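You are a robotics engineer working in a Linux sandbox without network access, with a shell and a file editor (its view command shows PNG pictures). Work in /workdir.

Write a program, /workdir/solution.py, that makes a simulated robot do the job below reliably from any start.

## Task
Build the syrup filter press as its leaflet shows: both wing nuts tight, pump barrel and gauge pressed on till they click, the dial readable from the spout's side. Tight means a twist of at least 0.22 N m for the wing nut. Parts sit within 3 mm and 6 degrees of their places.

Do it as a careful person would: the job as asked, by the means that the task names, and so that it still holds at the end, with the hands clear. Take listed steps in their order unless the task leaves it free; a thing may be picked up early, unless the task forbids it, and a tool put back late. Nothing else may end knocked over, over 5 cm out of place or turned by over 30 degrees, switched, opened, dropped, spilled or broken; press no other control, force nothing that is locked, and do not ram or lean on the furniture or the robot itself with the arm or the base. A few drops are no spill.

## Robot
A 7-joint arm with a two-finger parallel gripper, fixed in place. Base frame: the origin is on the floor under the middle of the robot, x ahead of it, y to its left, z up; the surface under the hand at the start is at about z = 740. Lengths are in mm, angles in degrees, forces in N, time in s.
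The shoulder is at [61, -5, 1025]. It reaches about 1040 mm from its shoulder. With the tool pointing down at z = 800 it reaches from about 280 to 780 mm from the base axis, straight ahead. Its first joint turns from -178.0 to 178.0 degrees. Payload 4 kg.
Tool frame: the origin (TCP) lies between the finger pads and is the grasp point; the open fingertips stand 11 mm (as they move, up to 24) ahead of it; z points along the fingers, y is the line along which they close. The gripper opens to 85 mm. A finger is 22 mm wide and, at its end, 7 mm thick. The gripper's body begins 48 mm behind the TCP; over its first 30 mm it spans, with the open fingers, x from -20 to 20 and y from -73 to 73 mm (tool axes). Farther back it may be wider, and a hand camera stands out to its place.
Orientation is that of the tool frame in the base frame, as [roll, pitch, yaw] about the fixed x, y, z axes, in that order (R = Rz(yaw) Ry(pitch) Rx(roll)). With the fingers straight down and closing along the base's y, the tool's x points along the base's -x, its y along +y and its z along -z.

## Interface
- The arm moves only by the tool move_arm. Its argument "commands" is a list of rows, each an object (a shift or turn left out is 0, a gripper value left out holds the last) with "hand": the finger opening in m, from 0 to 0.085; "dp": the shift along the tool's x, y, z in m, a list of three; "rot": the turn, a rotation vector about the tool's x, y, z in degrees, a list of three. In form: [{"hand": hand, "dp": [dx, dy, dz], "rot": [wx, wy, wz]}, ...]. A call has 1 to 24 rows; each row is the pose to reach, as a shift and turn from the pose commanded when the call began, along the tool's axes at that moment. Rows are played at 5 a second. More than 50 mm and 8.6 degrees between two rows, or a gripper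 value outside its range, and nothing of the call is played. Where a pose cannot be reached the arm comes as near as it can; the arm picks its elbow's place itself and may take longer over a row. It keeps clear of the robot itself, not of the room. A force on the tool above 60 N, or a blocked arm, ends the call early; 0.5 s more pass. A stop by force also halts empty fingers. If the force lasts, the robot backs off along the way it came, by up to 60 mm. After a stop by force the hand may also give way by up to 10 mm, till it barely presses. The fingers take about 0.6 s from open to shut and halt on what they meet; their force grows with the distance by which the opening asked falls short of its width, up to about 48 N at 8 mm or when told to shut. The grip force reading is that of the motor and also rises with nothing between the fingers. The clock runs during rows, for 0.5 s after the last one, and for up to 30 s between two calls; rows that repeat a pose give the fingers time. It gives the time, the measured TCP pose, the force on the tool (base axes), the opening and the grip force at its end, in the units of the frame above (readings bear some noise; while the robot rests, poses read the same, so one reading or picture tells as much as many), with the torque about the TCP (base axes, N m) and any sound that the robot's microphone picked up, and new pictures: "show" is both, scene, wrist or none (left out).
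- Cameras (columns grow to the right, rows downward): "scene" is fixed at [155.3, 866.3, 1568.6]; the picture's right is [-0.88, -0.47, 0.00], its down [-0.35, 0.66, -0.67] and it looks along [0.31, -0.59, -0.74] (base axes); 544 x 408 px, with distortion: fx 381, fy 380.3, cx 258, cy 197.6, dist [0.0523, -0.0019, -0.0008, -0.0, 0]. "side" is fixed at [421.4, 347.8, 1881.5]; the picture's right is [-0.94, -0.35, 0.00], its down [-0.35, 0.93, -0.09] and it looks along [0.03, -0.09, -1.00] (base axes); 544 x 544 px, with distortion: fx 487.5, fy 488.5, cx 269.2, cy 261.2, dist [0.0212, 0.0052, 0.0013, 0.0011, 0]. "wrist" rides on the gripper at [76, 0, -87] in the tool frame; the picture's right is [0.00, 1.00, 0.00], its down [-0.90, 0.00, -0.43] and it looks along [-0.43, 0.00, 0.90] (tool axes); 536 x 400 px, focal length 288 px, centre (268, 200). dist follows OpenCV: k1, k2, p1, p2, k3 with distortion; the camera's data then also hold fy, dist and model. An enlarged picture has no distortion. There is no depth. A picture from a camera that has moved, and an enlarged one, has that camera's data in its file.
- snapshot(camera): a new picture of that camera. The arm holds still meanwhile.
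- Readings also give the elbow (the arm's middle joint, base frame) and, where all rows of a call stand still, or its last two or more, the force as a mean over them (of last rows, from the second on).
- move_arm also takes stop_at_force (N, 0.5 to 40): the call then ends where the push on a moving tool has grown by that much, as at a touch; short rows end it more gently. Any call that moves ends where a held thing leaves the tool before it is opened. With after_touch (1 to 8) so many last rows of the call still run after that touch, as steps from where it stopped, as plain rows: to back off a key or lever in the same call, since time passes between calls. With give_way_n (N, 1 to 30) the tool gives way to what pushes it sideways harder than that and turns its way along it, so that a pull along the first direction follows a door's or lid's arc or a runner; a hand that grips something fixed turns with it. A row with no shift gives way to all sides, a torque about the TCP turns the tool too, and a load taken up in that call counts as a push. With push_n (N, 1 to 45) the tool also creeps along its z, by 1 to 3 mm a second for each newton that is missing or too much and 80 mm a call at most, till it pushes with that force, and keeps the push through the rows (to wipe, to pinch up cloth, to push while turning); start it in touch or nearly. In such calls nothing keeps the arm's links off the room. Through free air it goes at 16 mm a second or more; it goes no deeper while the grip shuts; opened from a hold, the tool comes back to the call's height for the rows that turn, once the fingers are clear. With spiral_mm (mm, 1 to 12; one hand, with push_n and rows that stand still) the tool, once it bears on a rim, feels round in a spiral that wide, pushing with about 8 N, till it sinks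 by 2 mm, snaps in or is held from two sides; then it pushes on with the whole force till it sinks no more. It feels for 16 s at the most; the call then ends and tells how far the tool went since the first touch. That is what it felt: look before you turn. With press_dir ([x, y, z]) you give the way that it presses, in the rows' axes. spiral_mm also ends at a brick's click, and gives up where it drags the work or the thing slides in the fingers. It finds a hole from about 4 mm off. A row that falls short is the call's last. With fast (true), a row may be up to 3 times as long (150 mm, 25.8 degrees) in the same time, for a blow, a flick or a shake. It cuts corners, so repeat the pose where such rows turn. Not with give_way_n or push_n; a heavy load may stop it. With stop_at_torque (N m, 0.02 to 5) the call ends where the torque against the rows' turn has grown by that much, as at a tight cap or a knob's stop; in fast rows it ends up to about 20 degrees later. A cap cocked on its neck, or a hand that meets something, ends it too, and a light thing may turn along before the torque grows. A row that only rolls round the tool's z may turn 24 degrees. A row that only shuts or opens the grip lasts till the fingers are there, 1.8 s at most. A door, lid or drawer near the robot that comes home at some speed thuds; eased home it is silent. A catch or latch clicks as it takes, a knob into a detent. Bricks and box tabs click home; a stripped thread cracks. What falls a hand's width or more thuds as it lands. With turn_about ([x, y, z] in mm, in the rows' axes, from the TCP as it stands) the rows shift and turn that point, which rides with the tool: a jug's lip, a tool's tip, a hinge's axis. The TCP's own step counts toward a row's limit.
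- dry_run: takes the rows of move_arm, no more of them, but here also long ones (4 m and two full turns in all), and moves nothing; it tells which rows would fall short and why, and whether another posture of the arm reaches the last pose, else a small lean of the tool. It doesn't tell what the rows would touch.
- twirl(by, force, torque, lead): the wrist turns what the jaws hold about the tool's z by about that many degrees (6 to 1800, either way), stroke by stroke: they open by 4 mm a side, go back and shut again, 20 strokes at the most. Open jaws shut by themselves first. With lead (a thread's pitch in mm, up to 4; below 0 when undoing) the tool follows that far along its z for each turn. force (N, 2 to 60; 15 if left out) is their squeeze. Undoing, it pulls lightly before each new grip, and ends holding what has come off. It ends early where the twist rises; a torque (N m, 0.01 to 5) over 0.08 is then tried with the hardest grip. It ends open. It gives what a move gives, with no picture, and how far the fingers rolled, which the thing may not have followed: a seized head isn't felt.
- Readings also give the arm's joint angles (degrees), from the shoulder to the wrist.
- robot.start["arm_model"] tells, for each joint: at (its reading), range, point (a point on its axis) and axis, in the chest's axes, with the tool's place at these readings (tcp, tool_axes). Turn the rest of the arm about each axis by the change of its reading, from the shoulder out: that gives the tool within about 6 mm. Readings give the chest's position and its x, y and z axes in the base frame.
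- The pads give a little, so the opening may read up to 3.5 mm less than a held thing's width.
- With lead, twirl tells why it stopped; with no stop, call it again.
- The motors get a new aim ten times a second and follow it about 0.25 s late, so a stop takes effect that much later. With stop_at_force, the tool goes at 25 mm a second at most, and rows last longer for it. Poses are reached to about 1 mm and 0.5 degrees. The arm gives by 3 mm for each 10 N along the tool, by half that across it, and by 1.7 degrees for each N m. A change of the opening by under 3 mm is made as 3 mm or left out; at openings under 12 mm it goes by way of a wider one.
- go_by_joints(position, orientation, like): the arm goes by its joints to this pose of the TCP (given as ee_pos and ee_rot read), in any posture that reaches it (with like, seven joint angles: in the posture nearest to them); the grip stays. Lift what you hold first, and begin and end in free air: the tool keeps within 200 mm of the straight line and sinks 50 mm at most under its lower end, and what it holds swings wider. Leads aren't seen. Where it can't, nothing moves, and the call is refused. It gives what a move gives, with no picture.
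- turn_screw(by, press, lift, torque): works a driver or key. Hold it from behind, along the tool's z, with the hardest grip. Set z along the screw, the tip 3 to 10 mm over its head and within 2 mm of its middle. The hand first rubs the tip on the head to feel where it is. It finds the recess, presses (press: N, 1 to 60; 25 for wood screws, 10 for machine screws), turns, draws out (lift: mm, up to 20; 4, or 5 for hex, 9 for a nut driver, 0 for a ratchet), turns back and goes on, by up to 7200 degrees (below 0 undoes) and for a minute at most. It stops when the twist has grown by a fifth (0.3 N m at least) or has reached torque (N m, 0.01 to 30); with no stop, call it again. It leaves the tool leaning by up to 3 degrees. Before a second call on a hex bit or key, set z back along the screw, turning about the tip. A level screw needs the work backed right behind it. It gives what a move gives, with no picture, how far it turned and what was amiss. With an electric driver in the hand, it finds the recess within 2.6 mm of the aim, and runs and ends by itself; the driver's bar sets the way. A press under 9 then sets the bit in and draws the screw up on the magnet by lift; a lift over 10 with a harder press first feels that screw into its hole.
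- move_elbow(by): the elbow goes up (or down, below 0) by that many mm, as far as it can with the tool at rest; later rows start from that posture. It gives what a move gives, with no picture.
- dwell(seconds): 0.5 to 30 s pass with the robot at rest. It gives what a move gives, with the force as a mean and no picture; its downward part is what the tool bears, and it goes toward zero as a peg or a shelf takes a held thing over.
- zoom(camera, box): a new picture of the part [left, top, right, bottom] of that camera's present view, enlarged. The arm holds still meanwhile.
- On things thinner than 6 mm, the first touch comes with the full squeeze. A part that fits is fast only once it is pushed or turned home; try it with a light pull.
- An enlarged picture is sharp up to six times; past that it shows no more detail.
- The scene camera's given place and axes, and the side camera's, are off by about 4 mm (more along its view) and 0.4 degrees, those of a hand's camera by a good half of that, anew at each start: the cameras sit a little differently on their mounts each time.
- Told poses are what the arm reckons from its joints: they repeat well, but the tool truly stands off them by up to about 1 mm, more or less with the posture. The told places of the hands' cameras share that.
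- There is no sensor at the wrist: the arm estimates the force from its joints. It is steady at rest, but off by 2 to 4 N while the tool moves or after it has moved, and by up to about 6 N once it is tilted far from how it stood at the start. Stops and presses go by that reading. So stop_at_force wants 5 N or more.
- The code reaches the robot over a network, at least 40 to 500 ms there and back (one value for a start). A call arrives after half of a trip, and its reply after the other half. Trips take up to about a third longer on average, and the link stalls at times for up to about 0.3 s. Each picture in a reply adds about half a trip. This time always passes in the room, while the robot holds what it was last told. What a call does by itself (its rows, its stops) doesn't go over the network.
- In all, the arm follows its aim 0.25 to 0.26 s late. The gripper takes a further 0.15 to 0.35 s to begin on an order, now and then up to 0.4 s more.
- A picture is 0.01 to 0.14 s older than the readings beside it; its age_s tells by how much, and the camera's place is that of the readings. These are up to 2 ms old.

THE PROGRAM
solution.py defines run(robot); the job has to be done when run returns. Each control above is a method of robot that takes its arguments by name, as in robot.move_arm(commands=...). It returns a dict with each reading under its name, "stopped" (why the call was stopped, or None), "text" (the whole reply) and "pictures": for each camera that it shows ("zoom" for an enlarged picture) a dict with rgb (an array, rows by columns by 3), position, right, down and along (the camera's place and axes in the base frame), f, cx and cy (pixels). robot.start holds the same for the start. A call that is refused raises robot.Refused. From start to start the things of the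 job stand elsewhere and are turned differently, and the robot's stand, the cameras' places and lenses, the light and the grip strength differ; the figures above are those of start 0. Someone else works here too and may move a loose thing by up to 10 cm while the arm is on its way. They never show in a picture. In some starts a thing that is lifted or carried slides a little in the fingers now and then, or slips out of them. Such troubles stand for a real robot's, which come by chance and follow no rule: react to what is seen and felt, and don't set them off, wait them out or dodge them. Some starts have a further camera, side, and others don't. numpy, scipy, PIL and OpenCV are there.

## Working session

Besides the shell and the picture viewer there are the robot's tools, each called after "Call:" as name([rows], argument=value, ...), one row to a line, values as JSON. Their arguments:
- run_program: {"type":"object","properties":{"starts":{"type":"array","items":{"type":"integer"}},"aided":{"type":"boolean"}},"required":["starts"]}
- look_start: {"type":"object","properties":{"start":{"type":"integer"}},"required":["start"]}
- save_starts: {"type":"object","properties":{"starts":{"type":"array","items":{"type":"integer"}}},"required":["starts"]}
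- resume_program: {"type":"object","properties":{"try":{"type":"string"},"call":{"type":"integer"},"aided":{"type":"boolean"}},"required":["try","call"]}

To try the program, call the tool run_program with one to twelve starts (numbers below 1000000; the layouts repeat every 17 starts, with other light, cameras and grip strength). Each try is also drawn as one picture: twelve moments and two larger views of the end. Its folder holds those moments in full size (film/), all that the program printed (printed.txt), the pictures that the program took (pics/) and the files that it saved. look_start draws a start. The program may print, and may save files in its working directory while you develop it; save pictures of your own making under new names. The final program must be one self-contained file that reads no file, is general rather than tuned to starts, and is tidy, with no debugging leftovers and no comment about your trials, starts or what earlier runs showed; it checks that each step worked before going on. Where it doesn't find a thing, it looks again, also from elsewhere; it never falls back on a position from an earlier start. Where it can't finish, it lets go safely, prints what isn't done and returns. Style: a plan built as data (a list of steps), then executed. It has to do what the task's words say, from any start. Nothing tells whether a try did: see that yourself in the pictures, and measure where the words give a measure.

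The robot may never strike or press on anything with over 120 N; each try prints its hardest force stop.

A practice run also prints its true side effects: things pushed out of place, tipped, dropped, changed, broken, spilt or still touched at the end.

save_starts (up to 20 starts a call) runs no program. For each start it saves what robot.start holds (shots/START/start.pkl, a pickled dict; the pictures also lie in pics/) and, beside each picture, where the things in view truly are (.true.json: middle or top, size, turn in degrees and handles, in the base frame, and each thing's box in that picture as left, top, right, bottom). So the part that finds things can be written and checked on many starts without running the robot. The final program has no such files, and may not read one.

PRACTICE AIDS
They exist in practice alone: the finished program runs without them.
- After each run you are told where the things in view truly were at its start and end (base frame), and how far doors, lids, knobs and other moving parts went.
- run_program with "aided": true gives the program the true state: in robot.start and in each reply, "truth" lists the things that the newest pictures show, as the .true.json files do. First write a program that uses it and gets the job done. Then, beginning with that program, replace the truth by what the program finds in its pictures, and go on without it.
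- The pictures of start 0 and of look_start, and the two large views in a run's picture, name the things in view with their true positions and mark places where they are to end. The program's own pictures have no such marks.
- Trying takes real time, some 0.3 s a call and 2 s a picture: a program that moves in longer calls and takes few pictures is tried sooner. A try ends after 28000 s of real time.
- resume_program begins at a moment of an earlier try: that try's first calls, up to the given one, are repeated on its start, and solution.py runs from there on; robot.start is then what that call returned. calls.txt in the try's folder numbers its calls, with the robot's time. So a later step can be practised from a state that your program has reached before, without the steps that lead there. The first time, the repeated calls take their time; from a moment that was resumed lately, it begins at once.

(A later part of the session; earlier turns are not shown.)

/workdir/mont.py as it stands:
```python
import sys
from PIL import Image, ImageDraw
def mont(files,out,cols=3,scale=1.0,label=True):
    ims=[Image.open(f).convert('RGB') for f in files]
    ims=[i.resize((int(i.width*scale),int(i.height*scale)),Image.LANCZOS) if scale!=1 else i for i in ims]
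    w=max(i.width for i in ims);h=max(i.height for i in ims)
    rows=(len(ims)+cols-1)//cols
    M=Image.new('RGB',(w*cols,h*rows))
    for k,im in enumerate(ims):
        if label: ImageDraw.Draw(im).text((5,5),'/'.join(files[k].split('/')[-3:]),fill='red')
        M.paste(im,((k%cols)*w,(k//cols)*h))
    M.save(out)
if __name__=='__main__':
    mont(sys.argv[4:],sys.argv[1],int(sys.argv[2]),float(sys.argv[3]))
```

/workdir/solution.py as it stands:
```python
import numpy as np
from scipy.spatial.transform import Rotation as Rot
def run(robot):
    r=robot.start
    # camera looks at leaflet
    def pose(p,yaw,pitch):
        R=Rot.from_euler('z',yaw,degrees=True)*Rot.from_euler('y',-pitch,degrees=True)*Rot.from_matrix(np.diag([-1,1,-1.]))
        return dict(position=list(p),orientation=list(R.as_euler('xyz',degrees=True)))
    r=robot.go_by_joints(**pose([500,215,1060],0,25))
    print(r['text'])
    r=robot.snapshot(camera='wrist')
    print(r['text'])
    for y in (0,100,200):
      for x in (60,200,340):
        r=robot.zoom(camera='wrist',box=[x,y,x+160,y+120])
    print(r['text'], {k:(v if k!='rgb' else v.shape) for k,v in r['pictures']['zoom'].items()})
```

View /workdir/v/m.png

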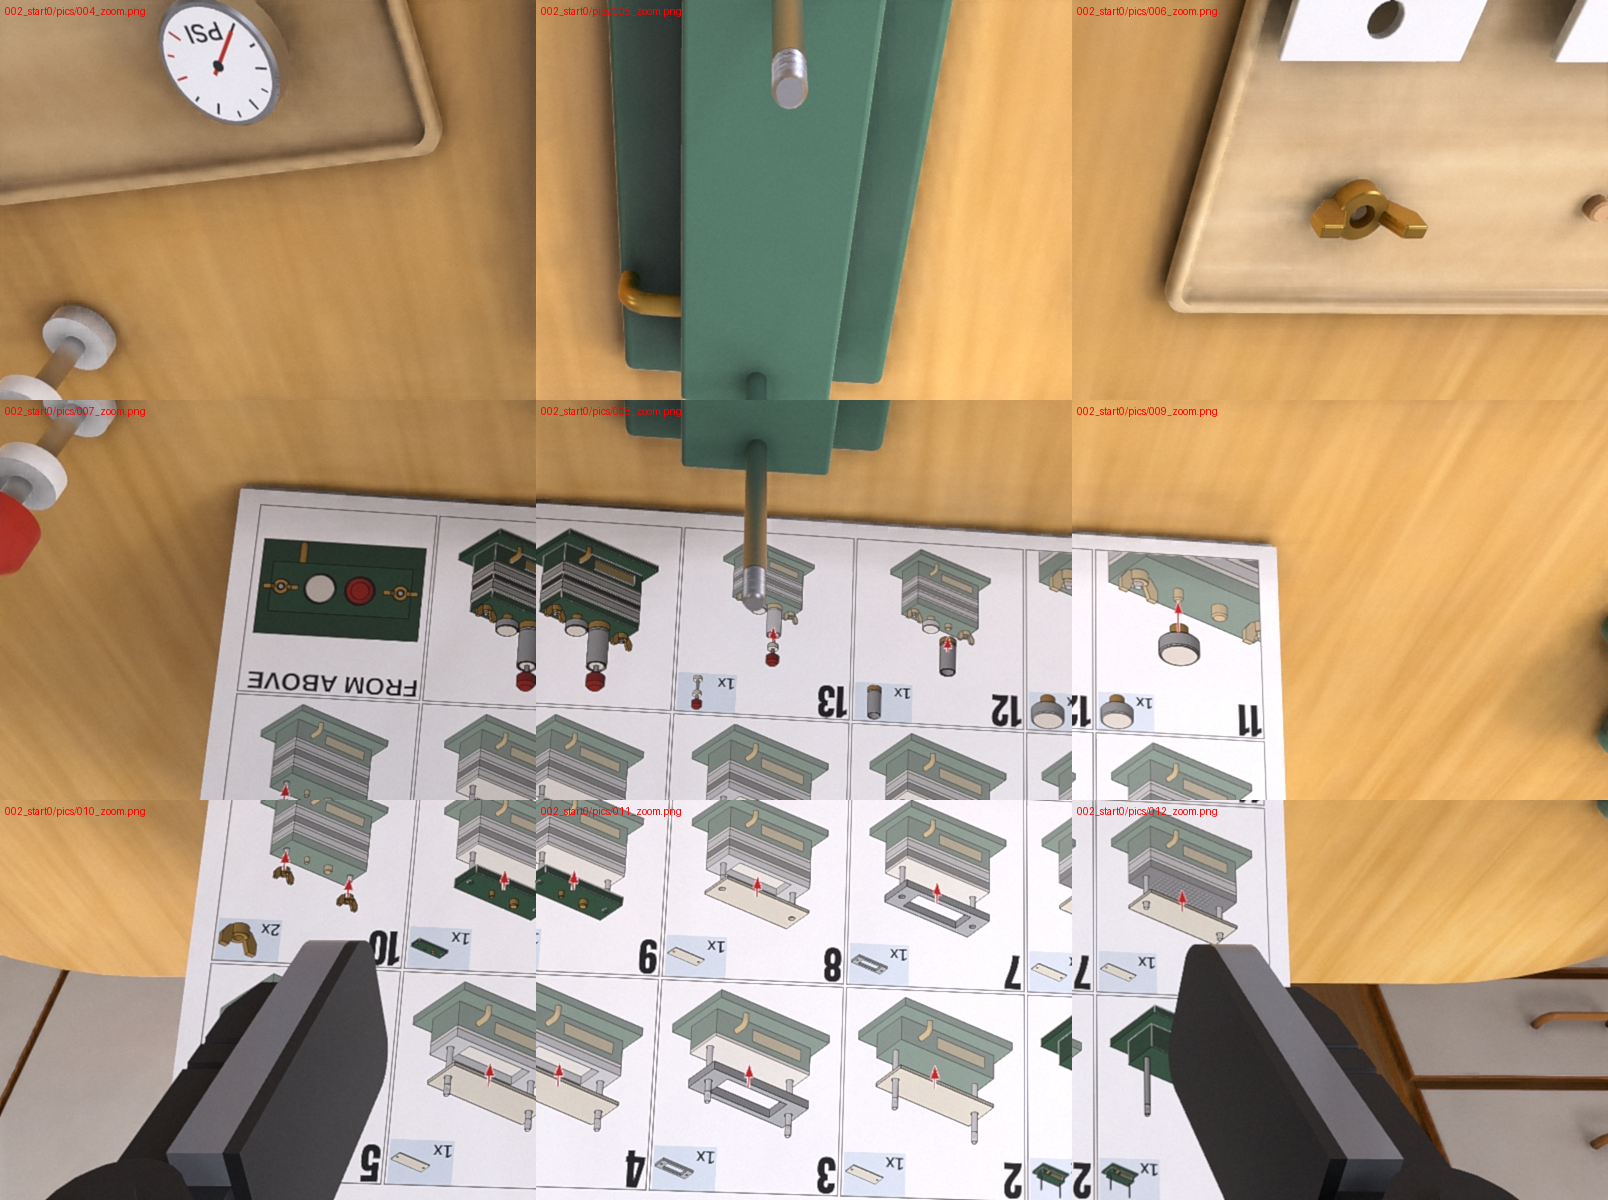

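```bash
cd /workdir && cat > lib0.py <<'E'
import numpy as np, pickle
from scipy.spatial.transform import Rotation as Rot
DOWN=np.diag([-1,1,-1.])
CAMP=np.array([76,0,-87.])
def Rz(a): return Rot.from_euler('z',a,degrees=True).as_matrix()
def Ry(a): return Rot.from_euler('y',a,degrees=True).as_matrix()
def Rx(a): return Rot.from_euler('x',a,degrees=True).as_matrix()
def tool(yaw,pitch=0): return Rz(yaw)@Ry(-pitch)@DOWN
class Arm:
    def __init__(s,robot):
        s.robot=robot; s.r=robot.start; s.hand=s.r['width']/1000; s.hand=min(s.hand,.085); s.truth=s.r.get('truth'); s.pics=[]
    def take(s,r):
        if 'ee_pos' in r: s.r=r
        if r.get('truth'): s.truth=r['truth']
        return r
    @property
    def p(s): return np.array(s.r['ee_pos'])
    @property
    def R(s): return Rot.from_euler('xyz',s.r['ee_rot'],degrees=True).as_matrix()
    def joints(s,p,R,**k):
        return s.take(s.robot.go_by_joints(position=list(map(float,p)),orientation=list(Rot.from_matrix(R).as_euler('xyz',degrees=True)),**k))
    def move(s,p,R=None,step=40,rstep=8,hand=None,hold=0,**k):
        if hand is not None: s.hand=hand/1000
        while True:
            R0=s.R; R1=R0 if R is None else R
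            d=R0.T@(np.array(p)-s.p); w=Rot.from_matrix(R0.T@R1).as_rotvec(degrees=True)
            n=int(max(1,np.ceil(np.linalg.norm(d)/step),np.ceil(np.linalg.norm(w)/rstep)))
            m=min(n,24-hold)
            rows=[dict(hand=s.hand,dp=list(d*(i+1)/n/1000),rot=list(w*(i+1)/n)) for i in range(m)]
            rows+= [rows[-1]]*hold
            r=s.take(s.robot.move_arm(commands=rows,**k))
            if m==n or r['stopped']: return r
    def grip(s,w):
        s.hand=w/1000
        return s.take(s.robot.move_arm(commands=[dict(hand=s.hand)]))
    def snap(s):
        r=s.take(s.robot.snapshot(camera='wrist')); p=r['pictures']['wrist']; s.pics.append((p,s.r['ee_pos'],s.r['ee_rot'],s.r['width'],s.truth)); return p
    def zoom(s,P,size):
        R=s.R; c=s.p+R@CAMP
        C=R@np.array([[0,-.902,-.4319],[1,0,0],[0,-.4319,.902]])
        q=C.T@(np.array(P)-c); u=268+288.4*q[0]/q[2]; v=200+288.4*q[1]/q[2]
        h=min(max(288.4*size/q[2]/2,33.4),200); w=h*1.34
        u=np.clip(u,w,536-w); v=np.clip(v,h,400-h)
        r=s.take(s.robot.zoom(camera='wrist',box=[float(u-w),float(v-h),float(u+w),float(v+h)])); p=r['pictures']['zoom']
        s.pics.append((p,s.r['ee_pos'],s.r['ee_rot'],s.r['width'],s.truth)); return p
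    def view(s,P,yaw,elev,dist,byj=False):
        """camera axis at elevation, looking along yaw, at dist from P"""
        pitch=(90-elev)-25.6
        R=tool(yaw,pitch); along=R@np.array([-.4319,0,.902])
        p=np.array(P)-along*dist-R@CAMP
        return s.joints(p,R) if byj else s.move(p,R)
    def save(s,n='pics.pkl'): pickle.dump(s.pics,open(n,'wb'))
    def st(s,tag=''):
        r=s.r; print(tag,r['clock'],r['ee_pos'],r['ee_rot'],'F',r['contact_force'],'T',r['wrist_torque'],'w',r['width'],r['finger_force'],r['stopped'],r['joint angles'],flush=True)
E
cat > e1.py <<'E'
def run(robot):
    a=Arm(robot)
    print(robot.start['truth'])
    a.move([480,210,1080],tool(0,0)); a.st()
    a.move([560,210,1050],tool(0,30)); a.st()
    for z,x in ((945,800),(865,752),(785,705)):
        for y in (340,207,75):
            a.zoom([x,y,z],120)
    a.move([500,100,1050],tool(0,0))
    for P,size,views in (([504,63,760],60,[(0,90,200),(0,45,200)]),([517,-88,762],100,[(0,90,220),(0,45,220)]),([616,-47,792],130,[(0,30,260)]),
        ([383,-23,775],170,[(90,90,240),(90,50,240)]),([393,-110,775],170,[(90,90,240)]),([361,69,775],170,[(90,90,240)]),
        ([558,405,757],50,[(0,90,200),(0,40,220)]),([576,612,755],50,[(0,90,200),(0,50,200)])):
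        for v in views:
            a.move([a.p[0],a.p[1],1000])
            a.view(P,*v); a.st(); a.zoom(P,size)
    a.save()
E
cat lib0.py e1.py > solution.py
```

```text
(no output)
```

Call:
run_program(starts=[0], aided=true)

```text
start 0: the program ran to its end; ended at 52 s after 51 calls; force stops 0; side effects: none; picture: runs/003_start0/film.png
truly, at the start (base frame, mm): filter press stand middle [541.0, 213.0, 809.0], turned -4.0 degrees; filter pad middle [428.0, 647.0, 760.0], turned 0.0 degrees; open frame middle [361.0, 69.0, 764.0], turned -8.0 degrees; filter pad middle [428.0, 559.0, 760.0], turned 0.0 degrees; waffle plate middle [393.0, -110.0, 764.0], turned 7.0 degrees; filter pad middle [428.0, 471.0, 760.0], turned 0.0 degrees; open frame middle [566.0, -205.0, 757.0], turned -31.0 degrees; filter pad middle [428.0, 383.0, 760.0], turned 0.0 degrees; head plate middle [383.0, -23.0, 771.0], turned 7.0 degrees; pump plunger middle [616.0, -47.0, 792.0], turned 84.0 degrees; wing nut middle [576.0, 612.0, 755.0], turned -111.0 degrees; wing nut middle [558.0, 405.0, 757.0], turned -90.0 degrees; pump barrel middle [517.0, -88.0, 762.0], turned -88.0 degrees; pressure gauge middle [504.0, 63.0, 760.0], turned -83.0 degrees; press plate tray middle [430.0, -61.0, 750.0], turned -83.0 degrees
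truly, at the end (base frame, mm): filter press stand middle [541.0, 213.0, 809.0], turned -4.0 degrees; filter pad middle [428.0, 647.0, 760.0], turned 0.0 degrees; open frame middle [361.0, 69.0, 764.0], turned -8.0 degrees; filter pad middle [428.0, 559.0, 760.0], turned 0.0 degrees; waffle plate middle [393.0, -110.0, 764.0], turned 7.0 degrees; filter pad middle [428.0, 471.0, 760.0], turned 0.0 degrees; open frame middle [566.0, -205.0, 757.0], turned -31.0 degrees; filter pad middle [428.0, 383.0, 760.0], turned 0.0 degrees; head plate middle [383.0, -23.0, 771.0], turned 7.0 degrees; pump plunger middle [616.0, -47.0, 792.0], turned 84.0 degrees; wing nut middle [576.0, 612.0, 755.0], turned -111.0 degrees; wing nut middle [558.0, 405.0, 757.0], turned -90.0 degrees; pump barrel middle [517.0, -88.0, 762.0], turned -88.0 degrees; pressure gauge middle [504.0, 63.0, 760.0], turned -83.0 degrees; filter pad tray middle [470.0, 515.0, 749.0], turned -90.0 degrees; filter press leaflet middle [770.0, 207.0, 873.0], turned -94.0 degrees
.0, 'tilt': 0, 'foot_top_z': [746.0, 775.0]}, {'name': 'press plate tray', 'centre': [430.0, -61.0, 750.0], 'size': [340.0, 260.0, 20.0], 'yaw': -83.0, 'tilt': 0, 'foot_top_z': [740.0, 760.0]}]
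 3.3 [480.2, 208.8, 1079.6] [179.9, 0.1, -180.0] F [1.5, 0.6, 1.1] T [-0.05, 0.28, 0.0] w 85.2 0.1 None [67.2, 36.0, 78.6, 74.8, -35.5, 95.6, -175.3]
 5.4 [559.2, 211.2, 1050.4] [-179.9, 29.9, -179.8] F [-0.4, -0.8, 1.8] T [0.1, 0.07, 0.17] w 85.2 0.1 None [84.6, 41.9, 95.3, 97.4, -50.0, 59.2, -163.2]
 10.8 [535.4, 62.9, 849.9] [179.9, -25.7, -179.8] F [0.2, -1.1, 0.3] T [0.14, 0.0, -0.08] w 85.2 0.1 None [31.5, 65.0, 63.8, 66.7, -45.0, 101.7, -154.1]
 15.0 [463.2, 62.6, 844.7] [-179.8, 19.7, -179.8] F [0.0, -2.3, 2.9] T [0.42, -0.02, 0.25] w 85.2 0.2 None [65.2, 49.9, 85.1, 131.7, -81.1, 52.2, -111.3]
 19.2 [548.5, -87.8, 872.1] [179.8, -25.6, -179.9] F [-1.3, -1.2, 0.0] T [0.29, -0.15, -0.18] w 85.2 0.1 None [16.9, 66.9, 69.8, 61.0, -44.0, 105.0, -139.9]
 23.6 [461.5, -88.6, 861.8] [-179.7, 19.5, -179.8] F [1.0, -1.7, 1.6] T [0.34, 0.22, 0.16] w 85.2 0.1 None [34.5, 36.9, 73.8, 129.6, -74.2, 46.6, -91.2]
 27.6 [502.7, -47.5, 894.3] [-180.0, 34.2, 179.8] F [-0.3, -0.6, 1.2] T [0.17, -0.02, 0.14] w 85.2 0.0 None [42.6, 31.7, 73.1, 136.3, -98.3, 40.4, -75.7]
 32.3 [382.5, 7.4, 903.9] [179.6, -25.7, -89.6] F [0.9, -1.6, 1.4] T [0.4, 0.1, -0.08] w 85.2 0.0 None [75.3, 41.0, 79.8, 120.2, -18.6, 52.2, -77.0]
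 35.4 [383.3, -83.1, 894.1] [-180.0, 14.3, -89.8] F [-0.3, -0.7, 1.7] T [0.02, 0.05, 0.1] w 85.2 0.0 None [15.6, 27.8, 58.0, 117.7, -38.6, 63.6, -25.8]
 38.2 [393.0, -79.2, 904.2] [179.8, -25.3, -90.0] F [-0.9, -0.9, 3.3] T [0.32, -0.19, 0.14] w 85.2 0.0 None [60.1, 34.5, 74.2, 122.6, -11.9, 42.8, -72.0]
 41.3 [361.1, 100.0, 902.6] [179.7, -26.0, -90.0] F [1.6, -1.6, 2.2] T [0.4, 0.12, -0.09] w 85.2 0.0 None [86.0, 42.9, 76.1, 114.9, -18.5, 60.7, -92.1]
 45.2 [528.0, 322.4, 884.1] [-179.8, -25.8, -156.1] F [-1.9, -1.4, 0.2] T [0.11, -0.35, -0.08] w 85.2 0.1 None [43.3, 70.9, 55.9, 28.8, -49.3, 117.6, -175.2]
 48.3 [496.2, 401.1, 853.5] [-179.3, 21.9, -178.5] F [-1.5, -1.3, 1.8] T [0.26, -0.12, 0.27] w 85.2 0.0 None [89.4, 84.5, 106.4, 91.2, -85.0, 84.3, -175.3]
 50.1 [495.6, 402.9, 912.6] [-179.3, 21.7, -178.0] F [0.1, -0.4, 0.1] T [0.13, -0.05, 0.01] w 85.2 0.1 None [86.9, 83.7, 116.3, 87.3, -85.5, 94.8, -175.3]
 52.0 [494.1, 404.9, 938.9] [-179.1, 21.3, -177.4] F [-0.5, -0.2, 2.3] T [0.03, 0.02, 0.11] w 85.2 0.2 None [84.5, 84.3, 122.8, 84.4, -87.7, 101.8, -175.4]
```

```bash
cd /workdir && ls runs/003_start0 runs/003_start0/pics/*zoom.png | tr '\n' ' '; python3 - <<'E'
import glob
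from PIL import Image
fs=sorted(glob.glob('runs/003_start0/pics/*zoom.png'))
M=Image.new('RGB',(536*3,1200))
for k,f in enumerate(fs[:9]):
    M.paste(Image.open(f).rotate(180),((k%3)*536,(k//3)*400))
M.save('v/m.png')
from mont import mont
mont(fs[9:18],'v/m2.png')
E
```

```text
runs/003_start0/pics/004_zoom.png runs/003_start0/pics/005_zoom.png runs/003_start0/pics/006_zoom.png runs/003_start0/pics/007_zoom.png runs/003_start0/pics/008_zoom.png runs/003_start0/pics/009_zoom.png runs/003_start0/pics/010_zoom.png runs/003_start0/pics/011_zoom.png runs/003_start0/pics/012_zoom.png runs/003_start0/pics/017_zoom.png runs/003_start0/pics/020_zoom.png runs/003_start0/pics/024_zoom.png runs/003_start0/pics/028_zoom.png runs/003_start0/pics/031_zoom.png runs/003_start0/pics/035_zoom.png runs/003_start0/pics/039_zoom.png runs/003_start0/pics/042_zoom.png runs/003_start0/pics/046_zoom.png runs/003_start0/pics/049_zoom.png runs/003_start0/pics/053_zoom.png runs/003_start0/pics/056_zoom.png runs/003_start0/pics/059_zoom.png  runs/003_start0: calls.txt film film.png pics pics.pkl printed.txt solution.py 
```

View /workdir/v/m.png

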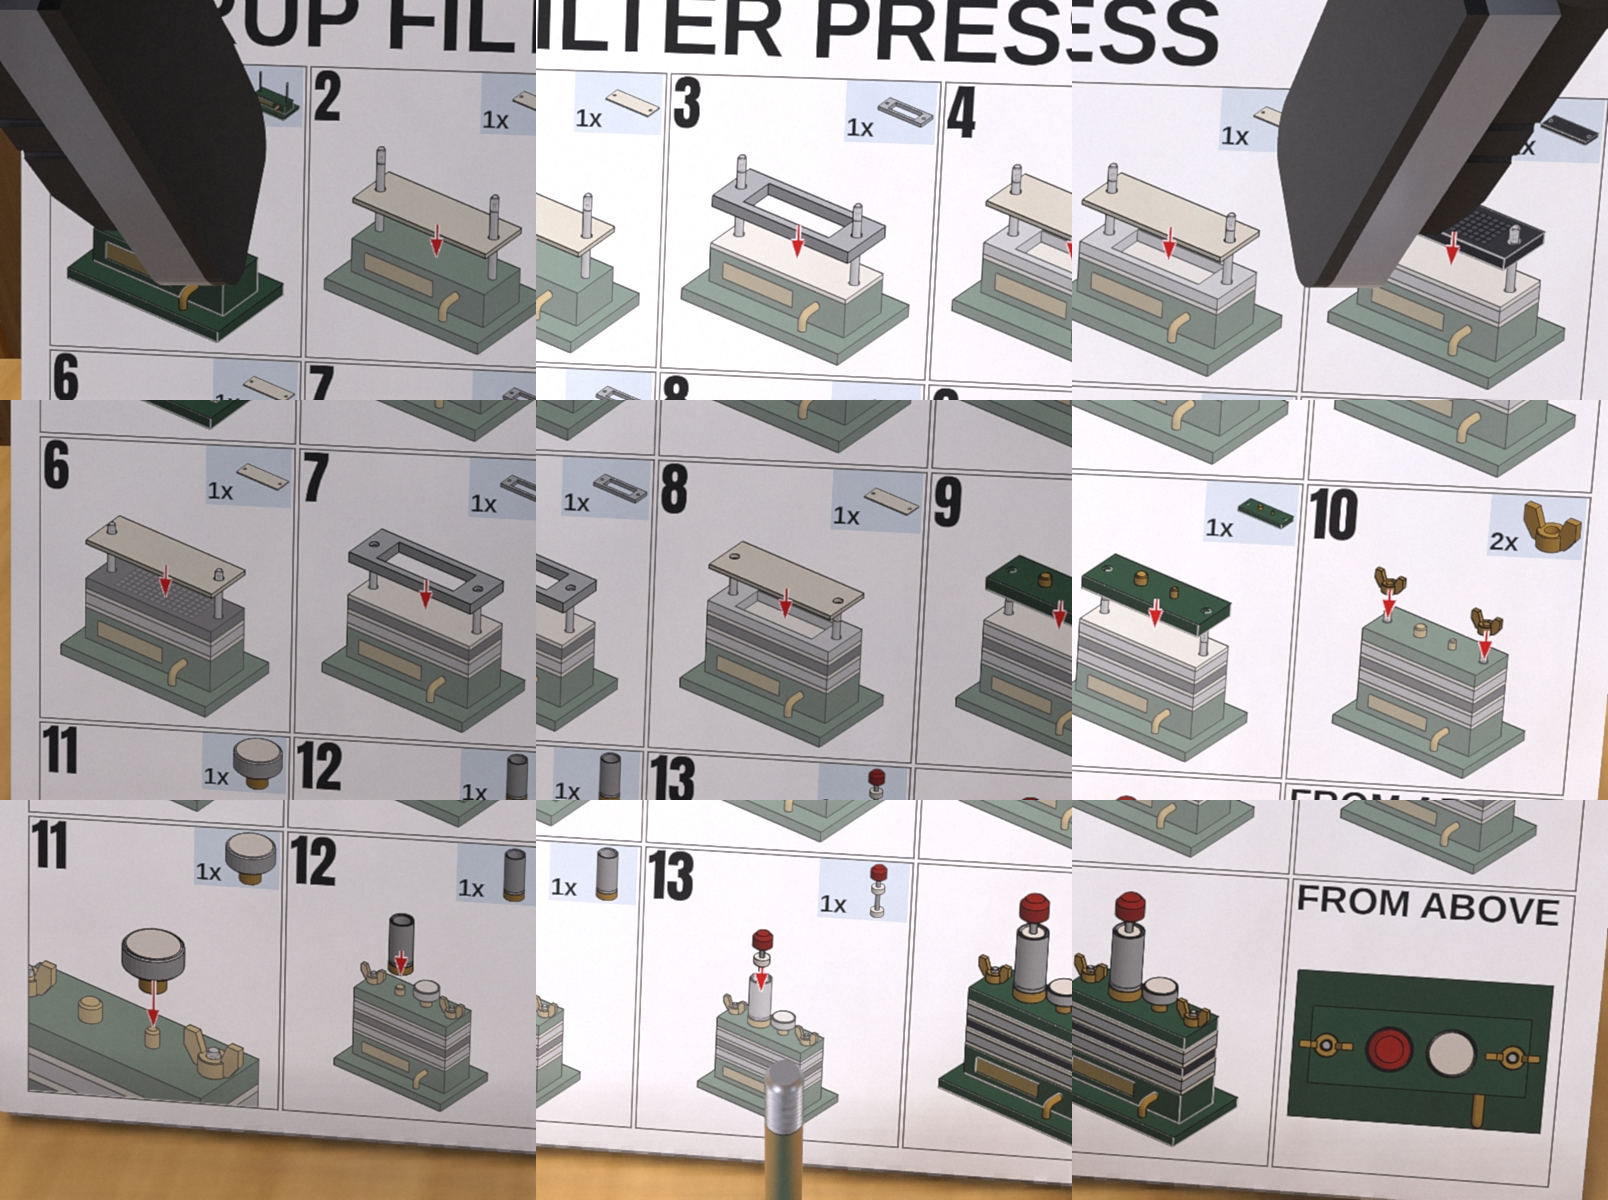

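View /workdir/v/m2.png

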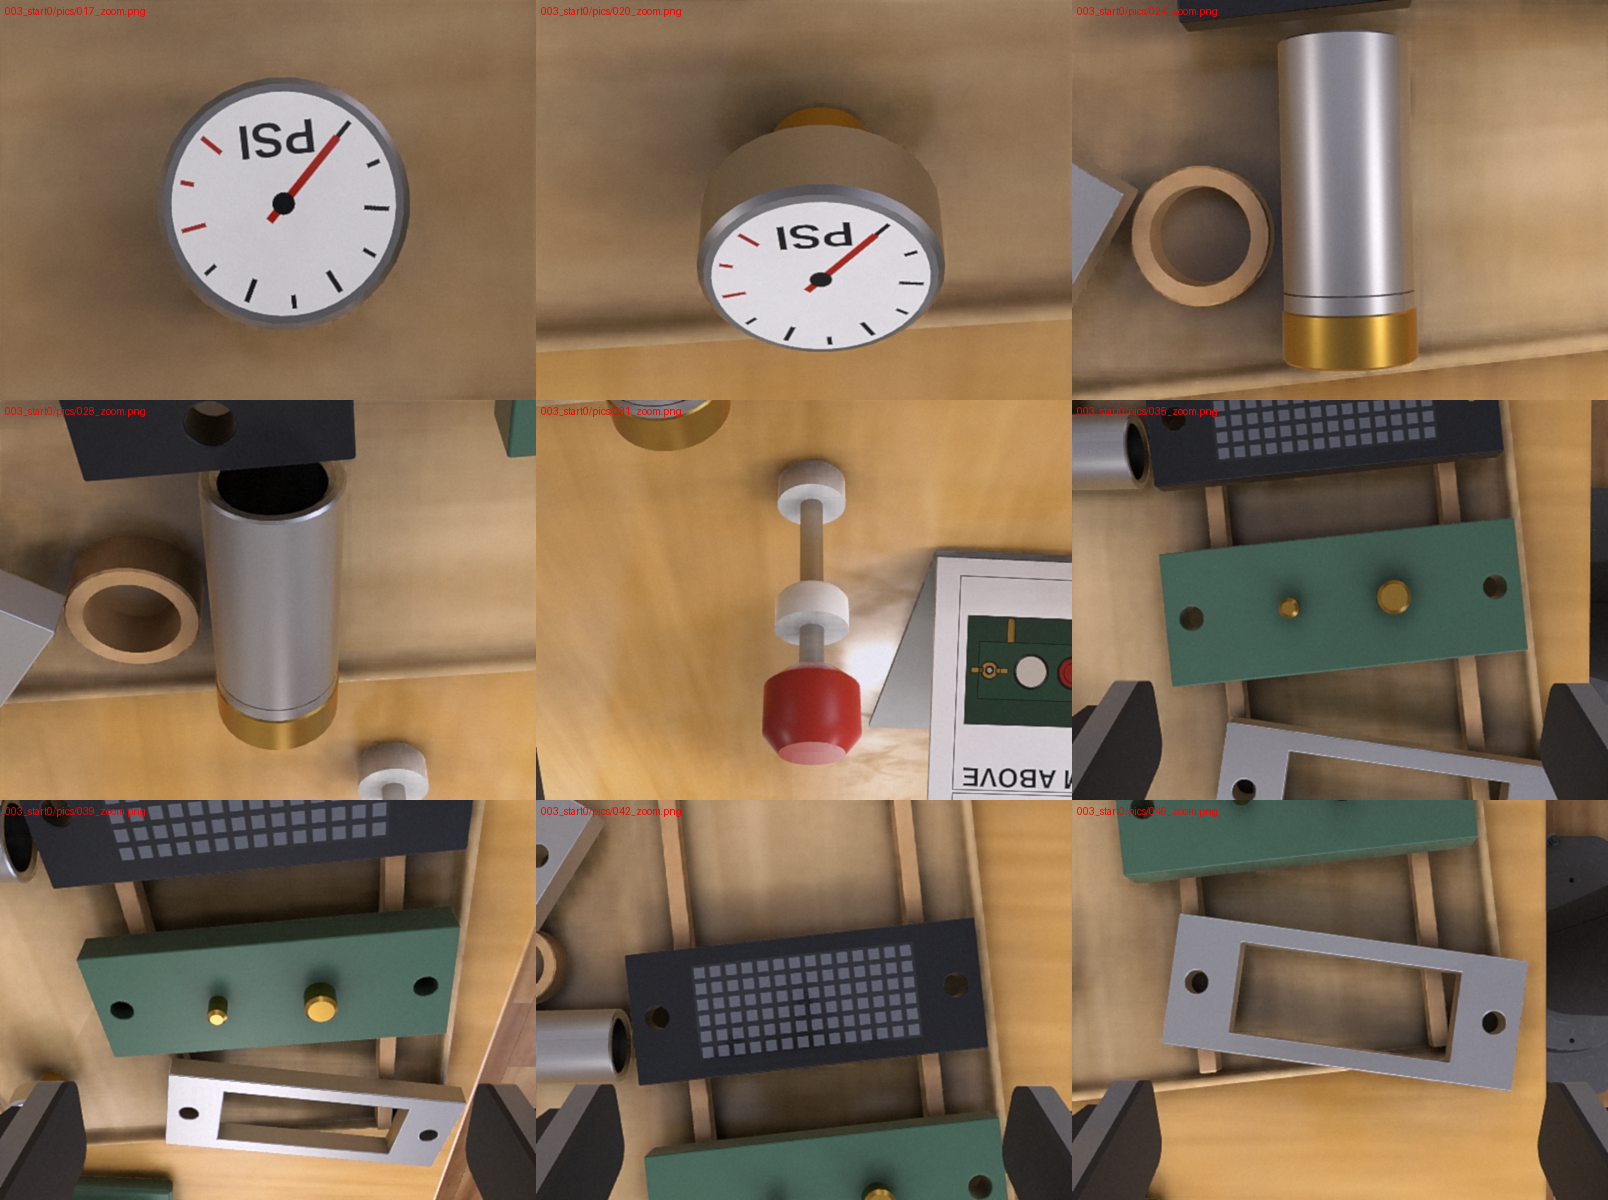

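```bash
cd /workdir && cat > kin0.py <<'E'
class Chain:
    def __init__(s,start):
        m=start['arm_model']; A=np.array(start['chest axes']).T; c=np.array(start['chest position'])
        s.at=np.array(m['at']); s.lim=np.array(m['range'])
        s.pt=np.array(m['point'])@A.T+c; s.ax=np.array(m['axis'])@A.T; s.ax/=np.linalg.norm(s.ax,axis=1)[:,None]
        s.tcp=A@np.array(m['tcp'])+c; s.R0=Rot.from_matrix(A@np.array(m['tool_axes']).T).as_matrix()
    def fk(s,q):
        Rs=Rot.from_rotvec(s.ax*np.radians(q-s.at)[:,None]).as_matrix()
        R=np.eye(3);t=np.zeros(3);P=[];A=[]
        for Ri,p,a in zip(Rs,s.pt,s.ax):
            P.append(R@p+t);A.append(R@a)
            t=t+R@(p-Ri@p);R=R@Ri
        return R@s.tcp+t,R@s.R0,np.array(P),np.array(A)
    def ik(s,p,R,q0):
        q=np.array(q0,float)
        for it in range(60):
            t,Q,P,A=s.fk(q)
            e=np.r_[(p-t)/300,Rot.from_matrix(R@Q.T).as_rotvec()]
            J=np.vstack([np.cross(A,t-P).T/300,A.T])
            Ji=J.T@np.linalg.inv(J@J.T+1e-3*np.eye(6))
            g=np.zeros(7); g[2]=-np.radians(q[2])*.5*(it<45)
            d=Ji@e+(np.eye(7)-Ji@J)@g
            q+=np.degrees(d)*min(1,.4/(np.abs(d).max()+1e-9))
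        q=(q+180)%360-180
        return q,np.linalg.norm(e)
    def down(s,p,R):
        az=np.degrees(np.arctan2(p[1],p[0]-60)); best=None
        for q5,q6 in ((0,70),(60,60),(-60,60),(0,-30)):
            q,e=s.ik(np.array(p,float),R,[az,30,0,80,q5,q6,0])
            m=np.min(np.minimum(q-s.lim[:,0],s.lim[:,1]-q))
            if e<.003 and (best is None or m>best[0]+5): best=(m,q)
        return best
E
cat > e2.py <<'E'
import time
def run(robot):
    a=Arm(robot); K=Chain(robot.start); t0=time.time()
    def go(p,R):
        b=K.down(p,R); t=time.time(); a.joints(p,R,like=list(b[1])); a.st('%.1f'%(time.time()-t)); print('   like',b[1].round(1), 'fk err',(K.fk(np.array(a.r['joint angles']))[0]-a.p).round(1))
    def hz(cam):
        c=robot.start['pictures'][cam]; q=np.array([c['right'],c['down'],c['along']])@(a.p-a.R[:,2]*110-c['position'])
        u=c['cx']+c['f']*q[0]/q[2]; v=c['cy']+c['f']*q[1]/q[2]; h=c['f']*170/q[2]; w=h*544/408
        t=time.time(); r=a.take(robot.zoom(camera=cam,box=[u-w,v-h,u+w,v+h])); print('zoom',time.time()-t); a.pics.append((r['pictures']['zoom'],a.r['ee_pos'],a.r['ee_rot'],a.r['width'],None))
    c=robot.start['pictures']['scene']
    go([450,100,1050],tool(-90))
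    # hand square to the scene camera
    al=c['along']; z=c['down']; x=c['right']
    R=np.array([x,np.cross(z,x),z]).T
    p=c['position']+al*600+z*110
    for ang in (0,90):
        R2=R@Rz(ang); print(K.down(p,R2))
        go(p,R2); hz('scene')
        if ang==90:
            a.grip(40); a.st(); hz('scene'); a.grip(0); a.st(); hz('scene')
    a.grip(85)
    go([450,450,1000],tool(180))
    for P,size,views in (([558,405,757],50,[(180,90,200),(90,40,220),(-90,40,220)]),([576,612,755],50,[(-60,90,200),(90,50,200)])):
        for v in views:
            pitch=(90-v[1])-25.6; R=tool(v[0],pitch); p=np.array(P)-R@np.array([-.4319,0,.902])*v[2]-R@CAMP
            a.move([a.p[0],a.p[1],1050])
            go([p[0],p[1],1050],R); t=time.time(); a.move(p,R); a.st('%.1f'%(time.time()-t)); a.zoom(P,size)
    a.move([a.p[0],a.p[1],1050])
    for v in [(86,64,330),(86,35,330),(-94,45,330)]:
        pitch=(90-v[1])-25.6; R=tool(v[0],pitch); p=np.array([541,213,809])-R@np.array([-.4319,0,.902])*v[2]-R@CAMP
        go(p,R); a.zoom([541,213,809],190)
        a.zoom([606,208.5,870],20)
    a.save(); print(time.time()-t0)
E
cat lib0.py kin0.py e2.py > solution.py
```

```text
(no output)
```

Call:
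run_program(starts=[0], aided=true)

```text
start 0: the program crashed; ended at 56 s after 20 calls; force stops 0; side effects: none; picture: runs/004_start0/film.png
truly, at the start (base frame, mm): filter press stand middle [541.0, 213.0, 809.0], turned -4.0 degrees; filter pad middle [428.0, 647.0, 760.0], turned 0.0 degrees; open frame middle [361.0, 69.0, 764.0], turned -8.0 degrees; filter pad middle [428.0, 559.0, 760.0], turned 0.0 degrees; waffle plate middle [393.0, -110.0, 764.0], turned 7.0 degrees; filter pad middle [428.0, 471.0, 760.0], turned 0.0 degrees; open frame middle [566.0, -205.0, 757.0], turned -31.0 degrees; filter pad middle [428.0, 383.0, 760.0], turned 0.0 degrees; head plate middle [383.0, -23.0, 771.0], turned 7.0 degrees; pump plunger middle [616.0, -47.0, 792.0], turned 84.0 degrees; wing nut middle [576.0, 612.0, 755.0], turned -111.0 degrees; wing nut middle [558.0, 405.0, 757.0], turned -90.0 degrees; pump barrel middle [517.0, -88.0, 762.0], turned -88.0 degrees; pressure gauge middle [504.0, 63.0, 760.0], turned -83.0 degrees; press plate tray middle [430.0, -61.0, 750.0], turned -83.0 degrees
truly, at the end (base frame, mm): filter press stand middle [541.0, 213.0, 809.0], turned -4.0 degrees; filter pad middle [428.0, 647.0, 760.0], turned 0.0 degrees; open frame middle [361.0, 69.0, 764.0], turned -8.0 degrees; filter pad middle [428.0, 559.0, 760.0], turned 0.0 degrees; waffle plate middle [393.0, -110.0, 764.0], turned 7.0 degrees; filter pad middle [428.0, 471.0, 760.0], turned 0.0 degrees; open frame middle [566.0, -205.0, 757.0], turned -31.0 degrees; filter pad middle [428.0, 383.0, 760.0], turned 0.0 degrees; head plate middle [383.0, -23.0, 771.0], turned 7.0 degrees; pump plunger middle [616.0, -47.0, 792.0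], turned 84.0 degrees; wing nut middle [576.0, 612.0, 755.0], turned -111.0 degrees; wing nut middle [558.0, 405.0, 757.0], turned -90.0 degrees; pump barrel middle [517.0, -88.0, 762.0], turned -88.0 degrees; pressure gauge middle [504.0, 63.0, 760.0], turned -83.0 degrees; filter press leaflet middle [770.0, 207.0, 873.0], turned -94.0 degrees; filter pad tray middle [470.0, 515.0, 749.0], turned -90.0 degrees
4863), array([ 4.70616176e+01,  3.31518938e+01, -8.37496881e-05,  7.96499800e+01,
       -5.34492796e+01,  6.11416378e+01,  9.57504910e+01]))
6.3 29.8 [305.0, 584.4, 1048.5] [-179.7, -47.9, 117.9] F [2.0, 0.0, 1.0] T [-0.01, 0.26, 0.16] w 85.2 0.1 None [46.0, 33.3, -1.8, 79.4, -52.2, 60.7, 94.9]
   like [ 47.1  33.2  -0.   79.6 -53.4  61.1  95.8] fk err [ 0.1  0.1 -0.3]
zoom 0.6815521717071533
 31.3 [305.0, 584.3, 1048.8] [-179.7, -48.0, 117.9] F [2.0, 0.1, 1.0] T [-0.01, 0.26, 0.16] w 40.4 0.1 None [46.0, 33.3, -1.8, 79.4, -52.2, 60.7, 94.9]
zoom 0.5048599243164062
 32.9 [305.1, 584.3, 1048.8] [-179.7, -48.0, 117.9] F [2.0, 0.0, 0.9] T [-0.01, 0.27, 0.16] w 0.0 33.4 None [46.0, 33.3, -1.8, 79.4, -52.2, 60.7, 94.9]
zoom 0.51456618309021
4.9 42.3 [450.0, 450.2, 999.8] [179.9, 0.0, 0.1] F [-0.6, 0.2, 2.1] T [0.02, 0.0, 0.06] w 84.8 0.1 None [49.1, 42.2, 0.2, 52.7, -0.1, 85.1, -48.9]
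   like [ 49.   42.2   0.   52.8  -0.   85.1 -48.9] fk err [-0.2  0.2  0.2]
1.6 45.7 [526.5, 405.1, 1050.0] [179.8, -25.5, 0.2] F [-1.0, -0.6, 0.9] T [0.06, -0.09, 0.12] w 84.8 0.0 None [50.9, 30.8, 0.9, 69.5, 21.0, 64.3, -56.7]
   like [ 50.4  30.8   0.   69.6  21.7  64.3 -57.2] fk err [0.2 0.1 0.3]
1.3 47.4 [528.3, 405.7, 846.3] [-180.0, -25.8, -0.1] F [0.5, -0.8, 1.6] T [0.13, 0.01, 0.11] w 85.2 0.2 None [54.5, 43.2, 6.7, 87.9, 26.7, 35.1, -70.5]
2.5 52.6 [558.4, 341.6, 1049.7] [179.9, 24.2, -89.8] F [-0.4, -0.3, 1.1] T [-0.06, -0.04, 0.14] w 84.8 0.1 None [24.0, 33.5, 1.6, 64.5, -24.1, 73.8, -107.4]
   like [  23.1   33.3    0.    64.9  -23.4   73.2 -107.9] fk err [-0.1 -0.1 -0.4]
1.6 54.1 [557.9, 342.3, 851.1] [180.0, 24.8, -90.1] F [0.5, -1.3, -0.5] T [0.26, 0.11, 0.13] w 85.2 0.2 None [21.0, 44.4, -3.4, 83.8, -29.1, 45.4, -93.8]
Traceback (most recent call last):
  File "solution.py", line 113, in run
    go([p[0],p[1],1050],R); t=time.time(); a.move(p,R); a.st('%.1f'%(time.time()-t)); a.zoom(P,size)
    ~~^^^^^^^^^^^^^^^^^^^^
  File "solution.py", line 91, in go
    b=K.down(p,R); t=time.time(); a.joints(p,R,like=list(b[1])); a.st('%.1f'%(time.time()-t)); print('   like',b[1].round(1), 'fk err',(K.fk(np.array(a.r['joint angles']))[0]-a.p).round(1))
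                                                         ~^^^
TypeError: 'NoneType' object is not subscriptable
```

```bash
cd /workdir; cat runs/004_start0/printed.txt | cut -c1-220; python3 mont.py v/m.png 3 1 runs/004_start0/pics/*zoom*.png
```

```text
7.3 11.9 [450.0, 99.8, 1050.0] [-179.9, -0.1, 90.0] F [2.2, -2.0, 0.4] T [0.34, 0.26, 0.07] w 85.2 0.1 None [12.7, 13.5, -1.6, 90.2, 0.2, 76.4, 75.6]
   like [14.2 13.4 -0.  90.3 -0.  76.3 75.8] fk err [ 0.  -0.7 -0.1]
(np.float64(48.42281096082388), array([ 4.71251023e+01,  3.31242758e+01,  1.23115985e-05,  7.96216437e+01,
        1.26577189e+02, -6.11293747e+01,  5.65276132e+00]))
5.7 19.9 [304.7, 584.5, 1048.9] [131.8, 0.2, -151.8] F [0.6, -0.7, 1.2] T [0.05, 0.1, 0.13] w 85.2 0.1 None [48.0, 33.0, 1.5, 79.8, 125.6, -61.6, 6.6]
   like [ 47.1  33.1   0.   79.6 126.6 -61.1   5.7] fk err [0.1 0.2 0.3]
zoom 0.8406021595001221
(np.float64(55.85836222214863), array([ 4.70616176e+01,  3.31518938e+01, -8.37496881e-05,  7.96499800e+01,
       -5.34492796e+01,  6.11416378e+01,  9.57504910e+01]))
6.3 29.8 [305.0, 584.4, 1048.5] [-179.7, -47.9, 117.9] F [2.0, 0.0, 1.0] T [-0.01, 0.26, 0.16] w 85.2 0.1 None [46.0, 33.3, -1.8, 79.4, -52.2, 60.7, 94.9]
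   like [ 47.1  33.2  -0.   79.6 -53.4  61.1  95.8] fk err [ 0.1  0.1 -0.3]
zoom 0.6815521717071533
 31.3 [305.0, 584.3, 1048.8] [-179.7, -48.0, 117.9] F [2.0, 0.1, 1.0] T [-0.01, 0.26, 0.16] w 40.4 0.1 None [46.0, 33.3, -1.8, 79.4, -52.2, 60.7, 94.9]
zoom 0.5048599243164062
 32.9 [305.1, 584.3, 1048.8] [-179.7, -48.0, 117.9] F [2.0, 0.0, 0.9] T [-0.01, 0.27, 0.16] w 0.0 33.4 None [46.0, 33.3, -1.8, 79.4, -52.2, 60.7, 94.9]
zoom 0.51456618309021
4.9 42.3 [450.0, 450.2, 999.8] [179.9, 0.0, 0.1] F [-0.6, 0.2, 2.1] T [0.02, 0.0, 0.06] w 84.8 0.1 None [49.1, 42.2, 0.2, 52.7, -0.1, 85.1, -48.9]
   like [ 49.   42.2   0.   52.8  -0.   85.1 -48.9] fk err [-0.2  0.2  0.2]
1.6 45.7 [526.5, 405.1, 1050.0] [179.8, -25.5, 0.2] F [-1.0, -0.6, 0.9] T [0.06, -0.09, 0.12] w 84.8 0.0 None [50.9, 30.8, 0.9, 69.5, 21.0, 64.3, -56.7]
   like [ 50.4  30.8   0.   69.6  21.7  64.3 -57.2] fk err [0.2 0.1 0.3]
1.3 47.4 [528.3, 405.7, 846.3] [-180.0, -25.8, -0.1] F [0.5, -0.8, 1.6] T [0.13, 0.01, 0.11] w 85.2 0.2 None [54.5, 43.2, 6.7, 87.9, 26.7, 35.1, -70.5]
2.5 52.6 [558.4, 341.6, 1049.7] [179.9, 24.2, -89.8] F [-0.4, -0.3, 1.1] T [-0.06, -0.04, 0.14] w 84.8 0.1 None [24.0, 33.5, 1.6, 64.5, -24.1, 73.8, -107.4]
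   like [  23.1   33.3    0.    64.9  -23.4   73.2 -107.9] fk err [-0.1 -0.1 -0.4]
1.6 54.1 [557.9, 342.3, 851.1] [180.0, 24.8, -90.1] F [0.5, -1.3, -0.5] T [0.26, 0.11, 0.13] w 85.2 0.2 None [21.0, 44.4, -3.4, 83.8, -29.1, 45.4, -93.8]
Traceback (most recent call last):
  File "solution.py", line 113, in run
    go([p[0],p[1],1050],R); t=time.time(); a.move(p,R); a.st('%.1f'%(time.time()-t)); a.zoom(P,size)
    ~~^^^^^^^^^^^^^^^^^^^^
  File "solution.py", line 91, in go
    b=K.down(p,R); t=time.time(); a.joints(p,R,like=list(b[1])); a.st('%.1f'%(time.time()-t)); print('   like',b[1].round(1), 'fk err',(K.fk(np.array(a.r['joint angles']))[0]-a.p).round(1))
                                                         ~^^^
TypeError: 'NoneType' object is not subscriptable
```

View /workdir/v/m.png

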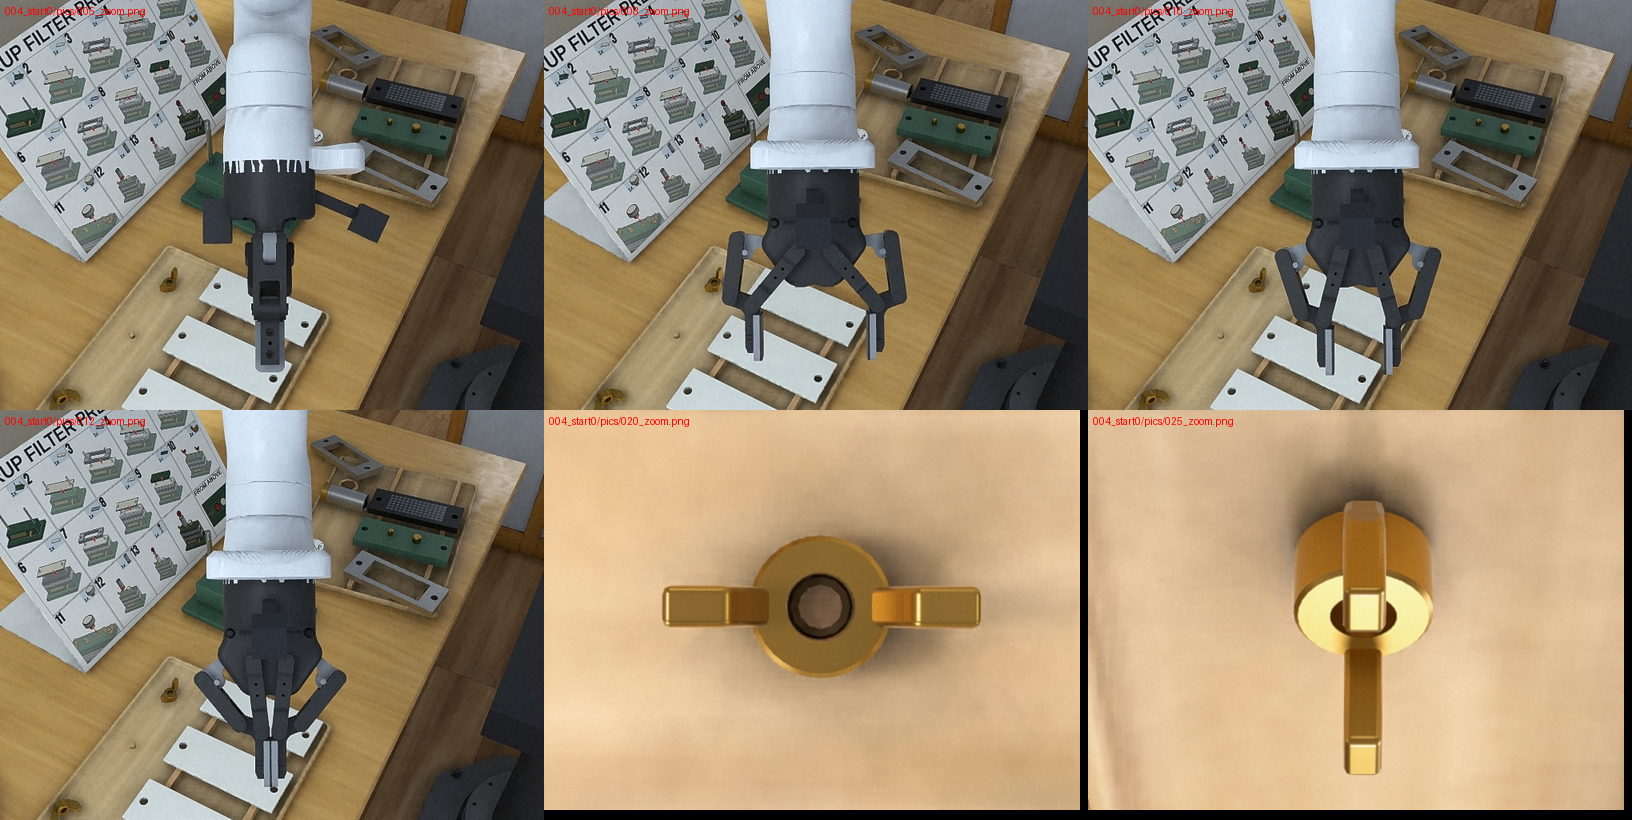

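```bash
cd /workdir && cat > e3.py <<'E'
import time
def run(robot):
    a=Arm(robot); K=Chain(robot.start); t0=time.time()
    def go(p,R):
        b=K.down(p,R)
        if b is None: print('no ik'); return False
        a.joints(p,R,like=list(b[1])); return True
    def err(tag,p,R):
        print(tag,a.r['clock'],'err',(a.p-p).round(1),Rot.from_matrix(a.R@R.T).as_rotvec(degrees=True).round(2),'F',a.r['contact_force'],a.r['stopped'],a.r['joint angles'][2])
    R=tool(-150); p=np.array([500,200,1050.]); go(p,R); err('j',p,R)
    for p,R in (([430,470,950],tool(180)),([430,470,820],tool(180)),([430,470,950],tool(180)),([541,213,950],tool(176))):
        p=np.array(p,float)
        a.move(p,R,step=50); err('move',p,R)
        a.take(robot.dwell(seconds=0.5)); err(' dwell',p,R)
        a.take(robot.dwell(seconds=1)); err(' dwell',p,R)
        a.move(p,R); err(' corr',p,R)
        a.move(p,R); err(' corr',p,R)
    a.grip(0); a.move([541,213,835]); a.st()
    for k in range(2):
        r=a.move([541,213,800],step=2,stop_at_force=5); a.st('touch'); print(r['text'].split('\n')[0:2],[x for x in r.keys()])
        a.take(robot.dwell(seconds=0.5)); a.st('dwell')
        for i in range(4):
            a.take(robot.move_arm(commands=[dict(dp=[0,0,-.001])])); a.st('up1')
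        a.take(robot.move_arm(commands=[dict(dp=[0,0,-.01])])); a.st('up10')
    a.take(robot.move_arm(commands=[dict(dp=[0,0,0])]*10,push_n=10)); a.st('push'); print(a.r['text'][:300])
    a.take(robot.move_arm(commands=[dict(dp=[0,0,0])]*10,push_n=20)); a.st('push')
    a.take(robot.move_arm(commands=[dict(dp=[0,0,0])])); a.st('stay')
    a.take(robot.move_arm(commands=[dict(dp=[0,0,-.01])])); a.st('up10')
    a.move([541,213,1000]); a.grip(85)
    def look(P,size,v,extra=()):
        pitch=(90-v[1])-25.6; R=tool(v[0],pitch); p=np.array(P)-R@np.array([-.4319,0,.902])*v[2]-R@CAMP
        a.move([a.p[0],a.p[1],1030])
        if go([p[0],p[1],1030],R):
            a.move(p,R); a.take(robot.dwell(seconds=.5)); a.zoom(P,size)
            for e in extra: a.zoom(*e)
    look([541,213,809],190,(86,35,330),[([606,208.5,870],20)])
    look([541,213,790],190,(176,90,330))
    look([576,612,755],50,(159,90,200))
    look([576,612,755],50,(-111,50,200))
    look([541,213,809],190,(-94,35,330))
    a.save(); print(time.time()-t0)
E
cat lib0.py kin0.py e3.py > solution.py
```

```text
(no output)
```

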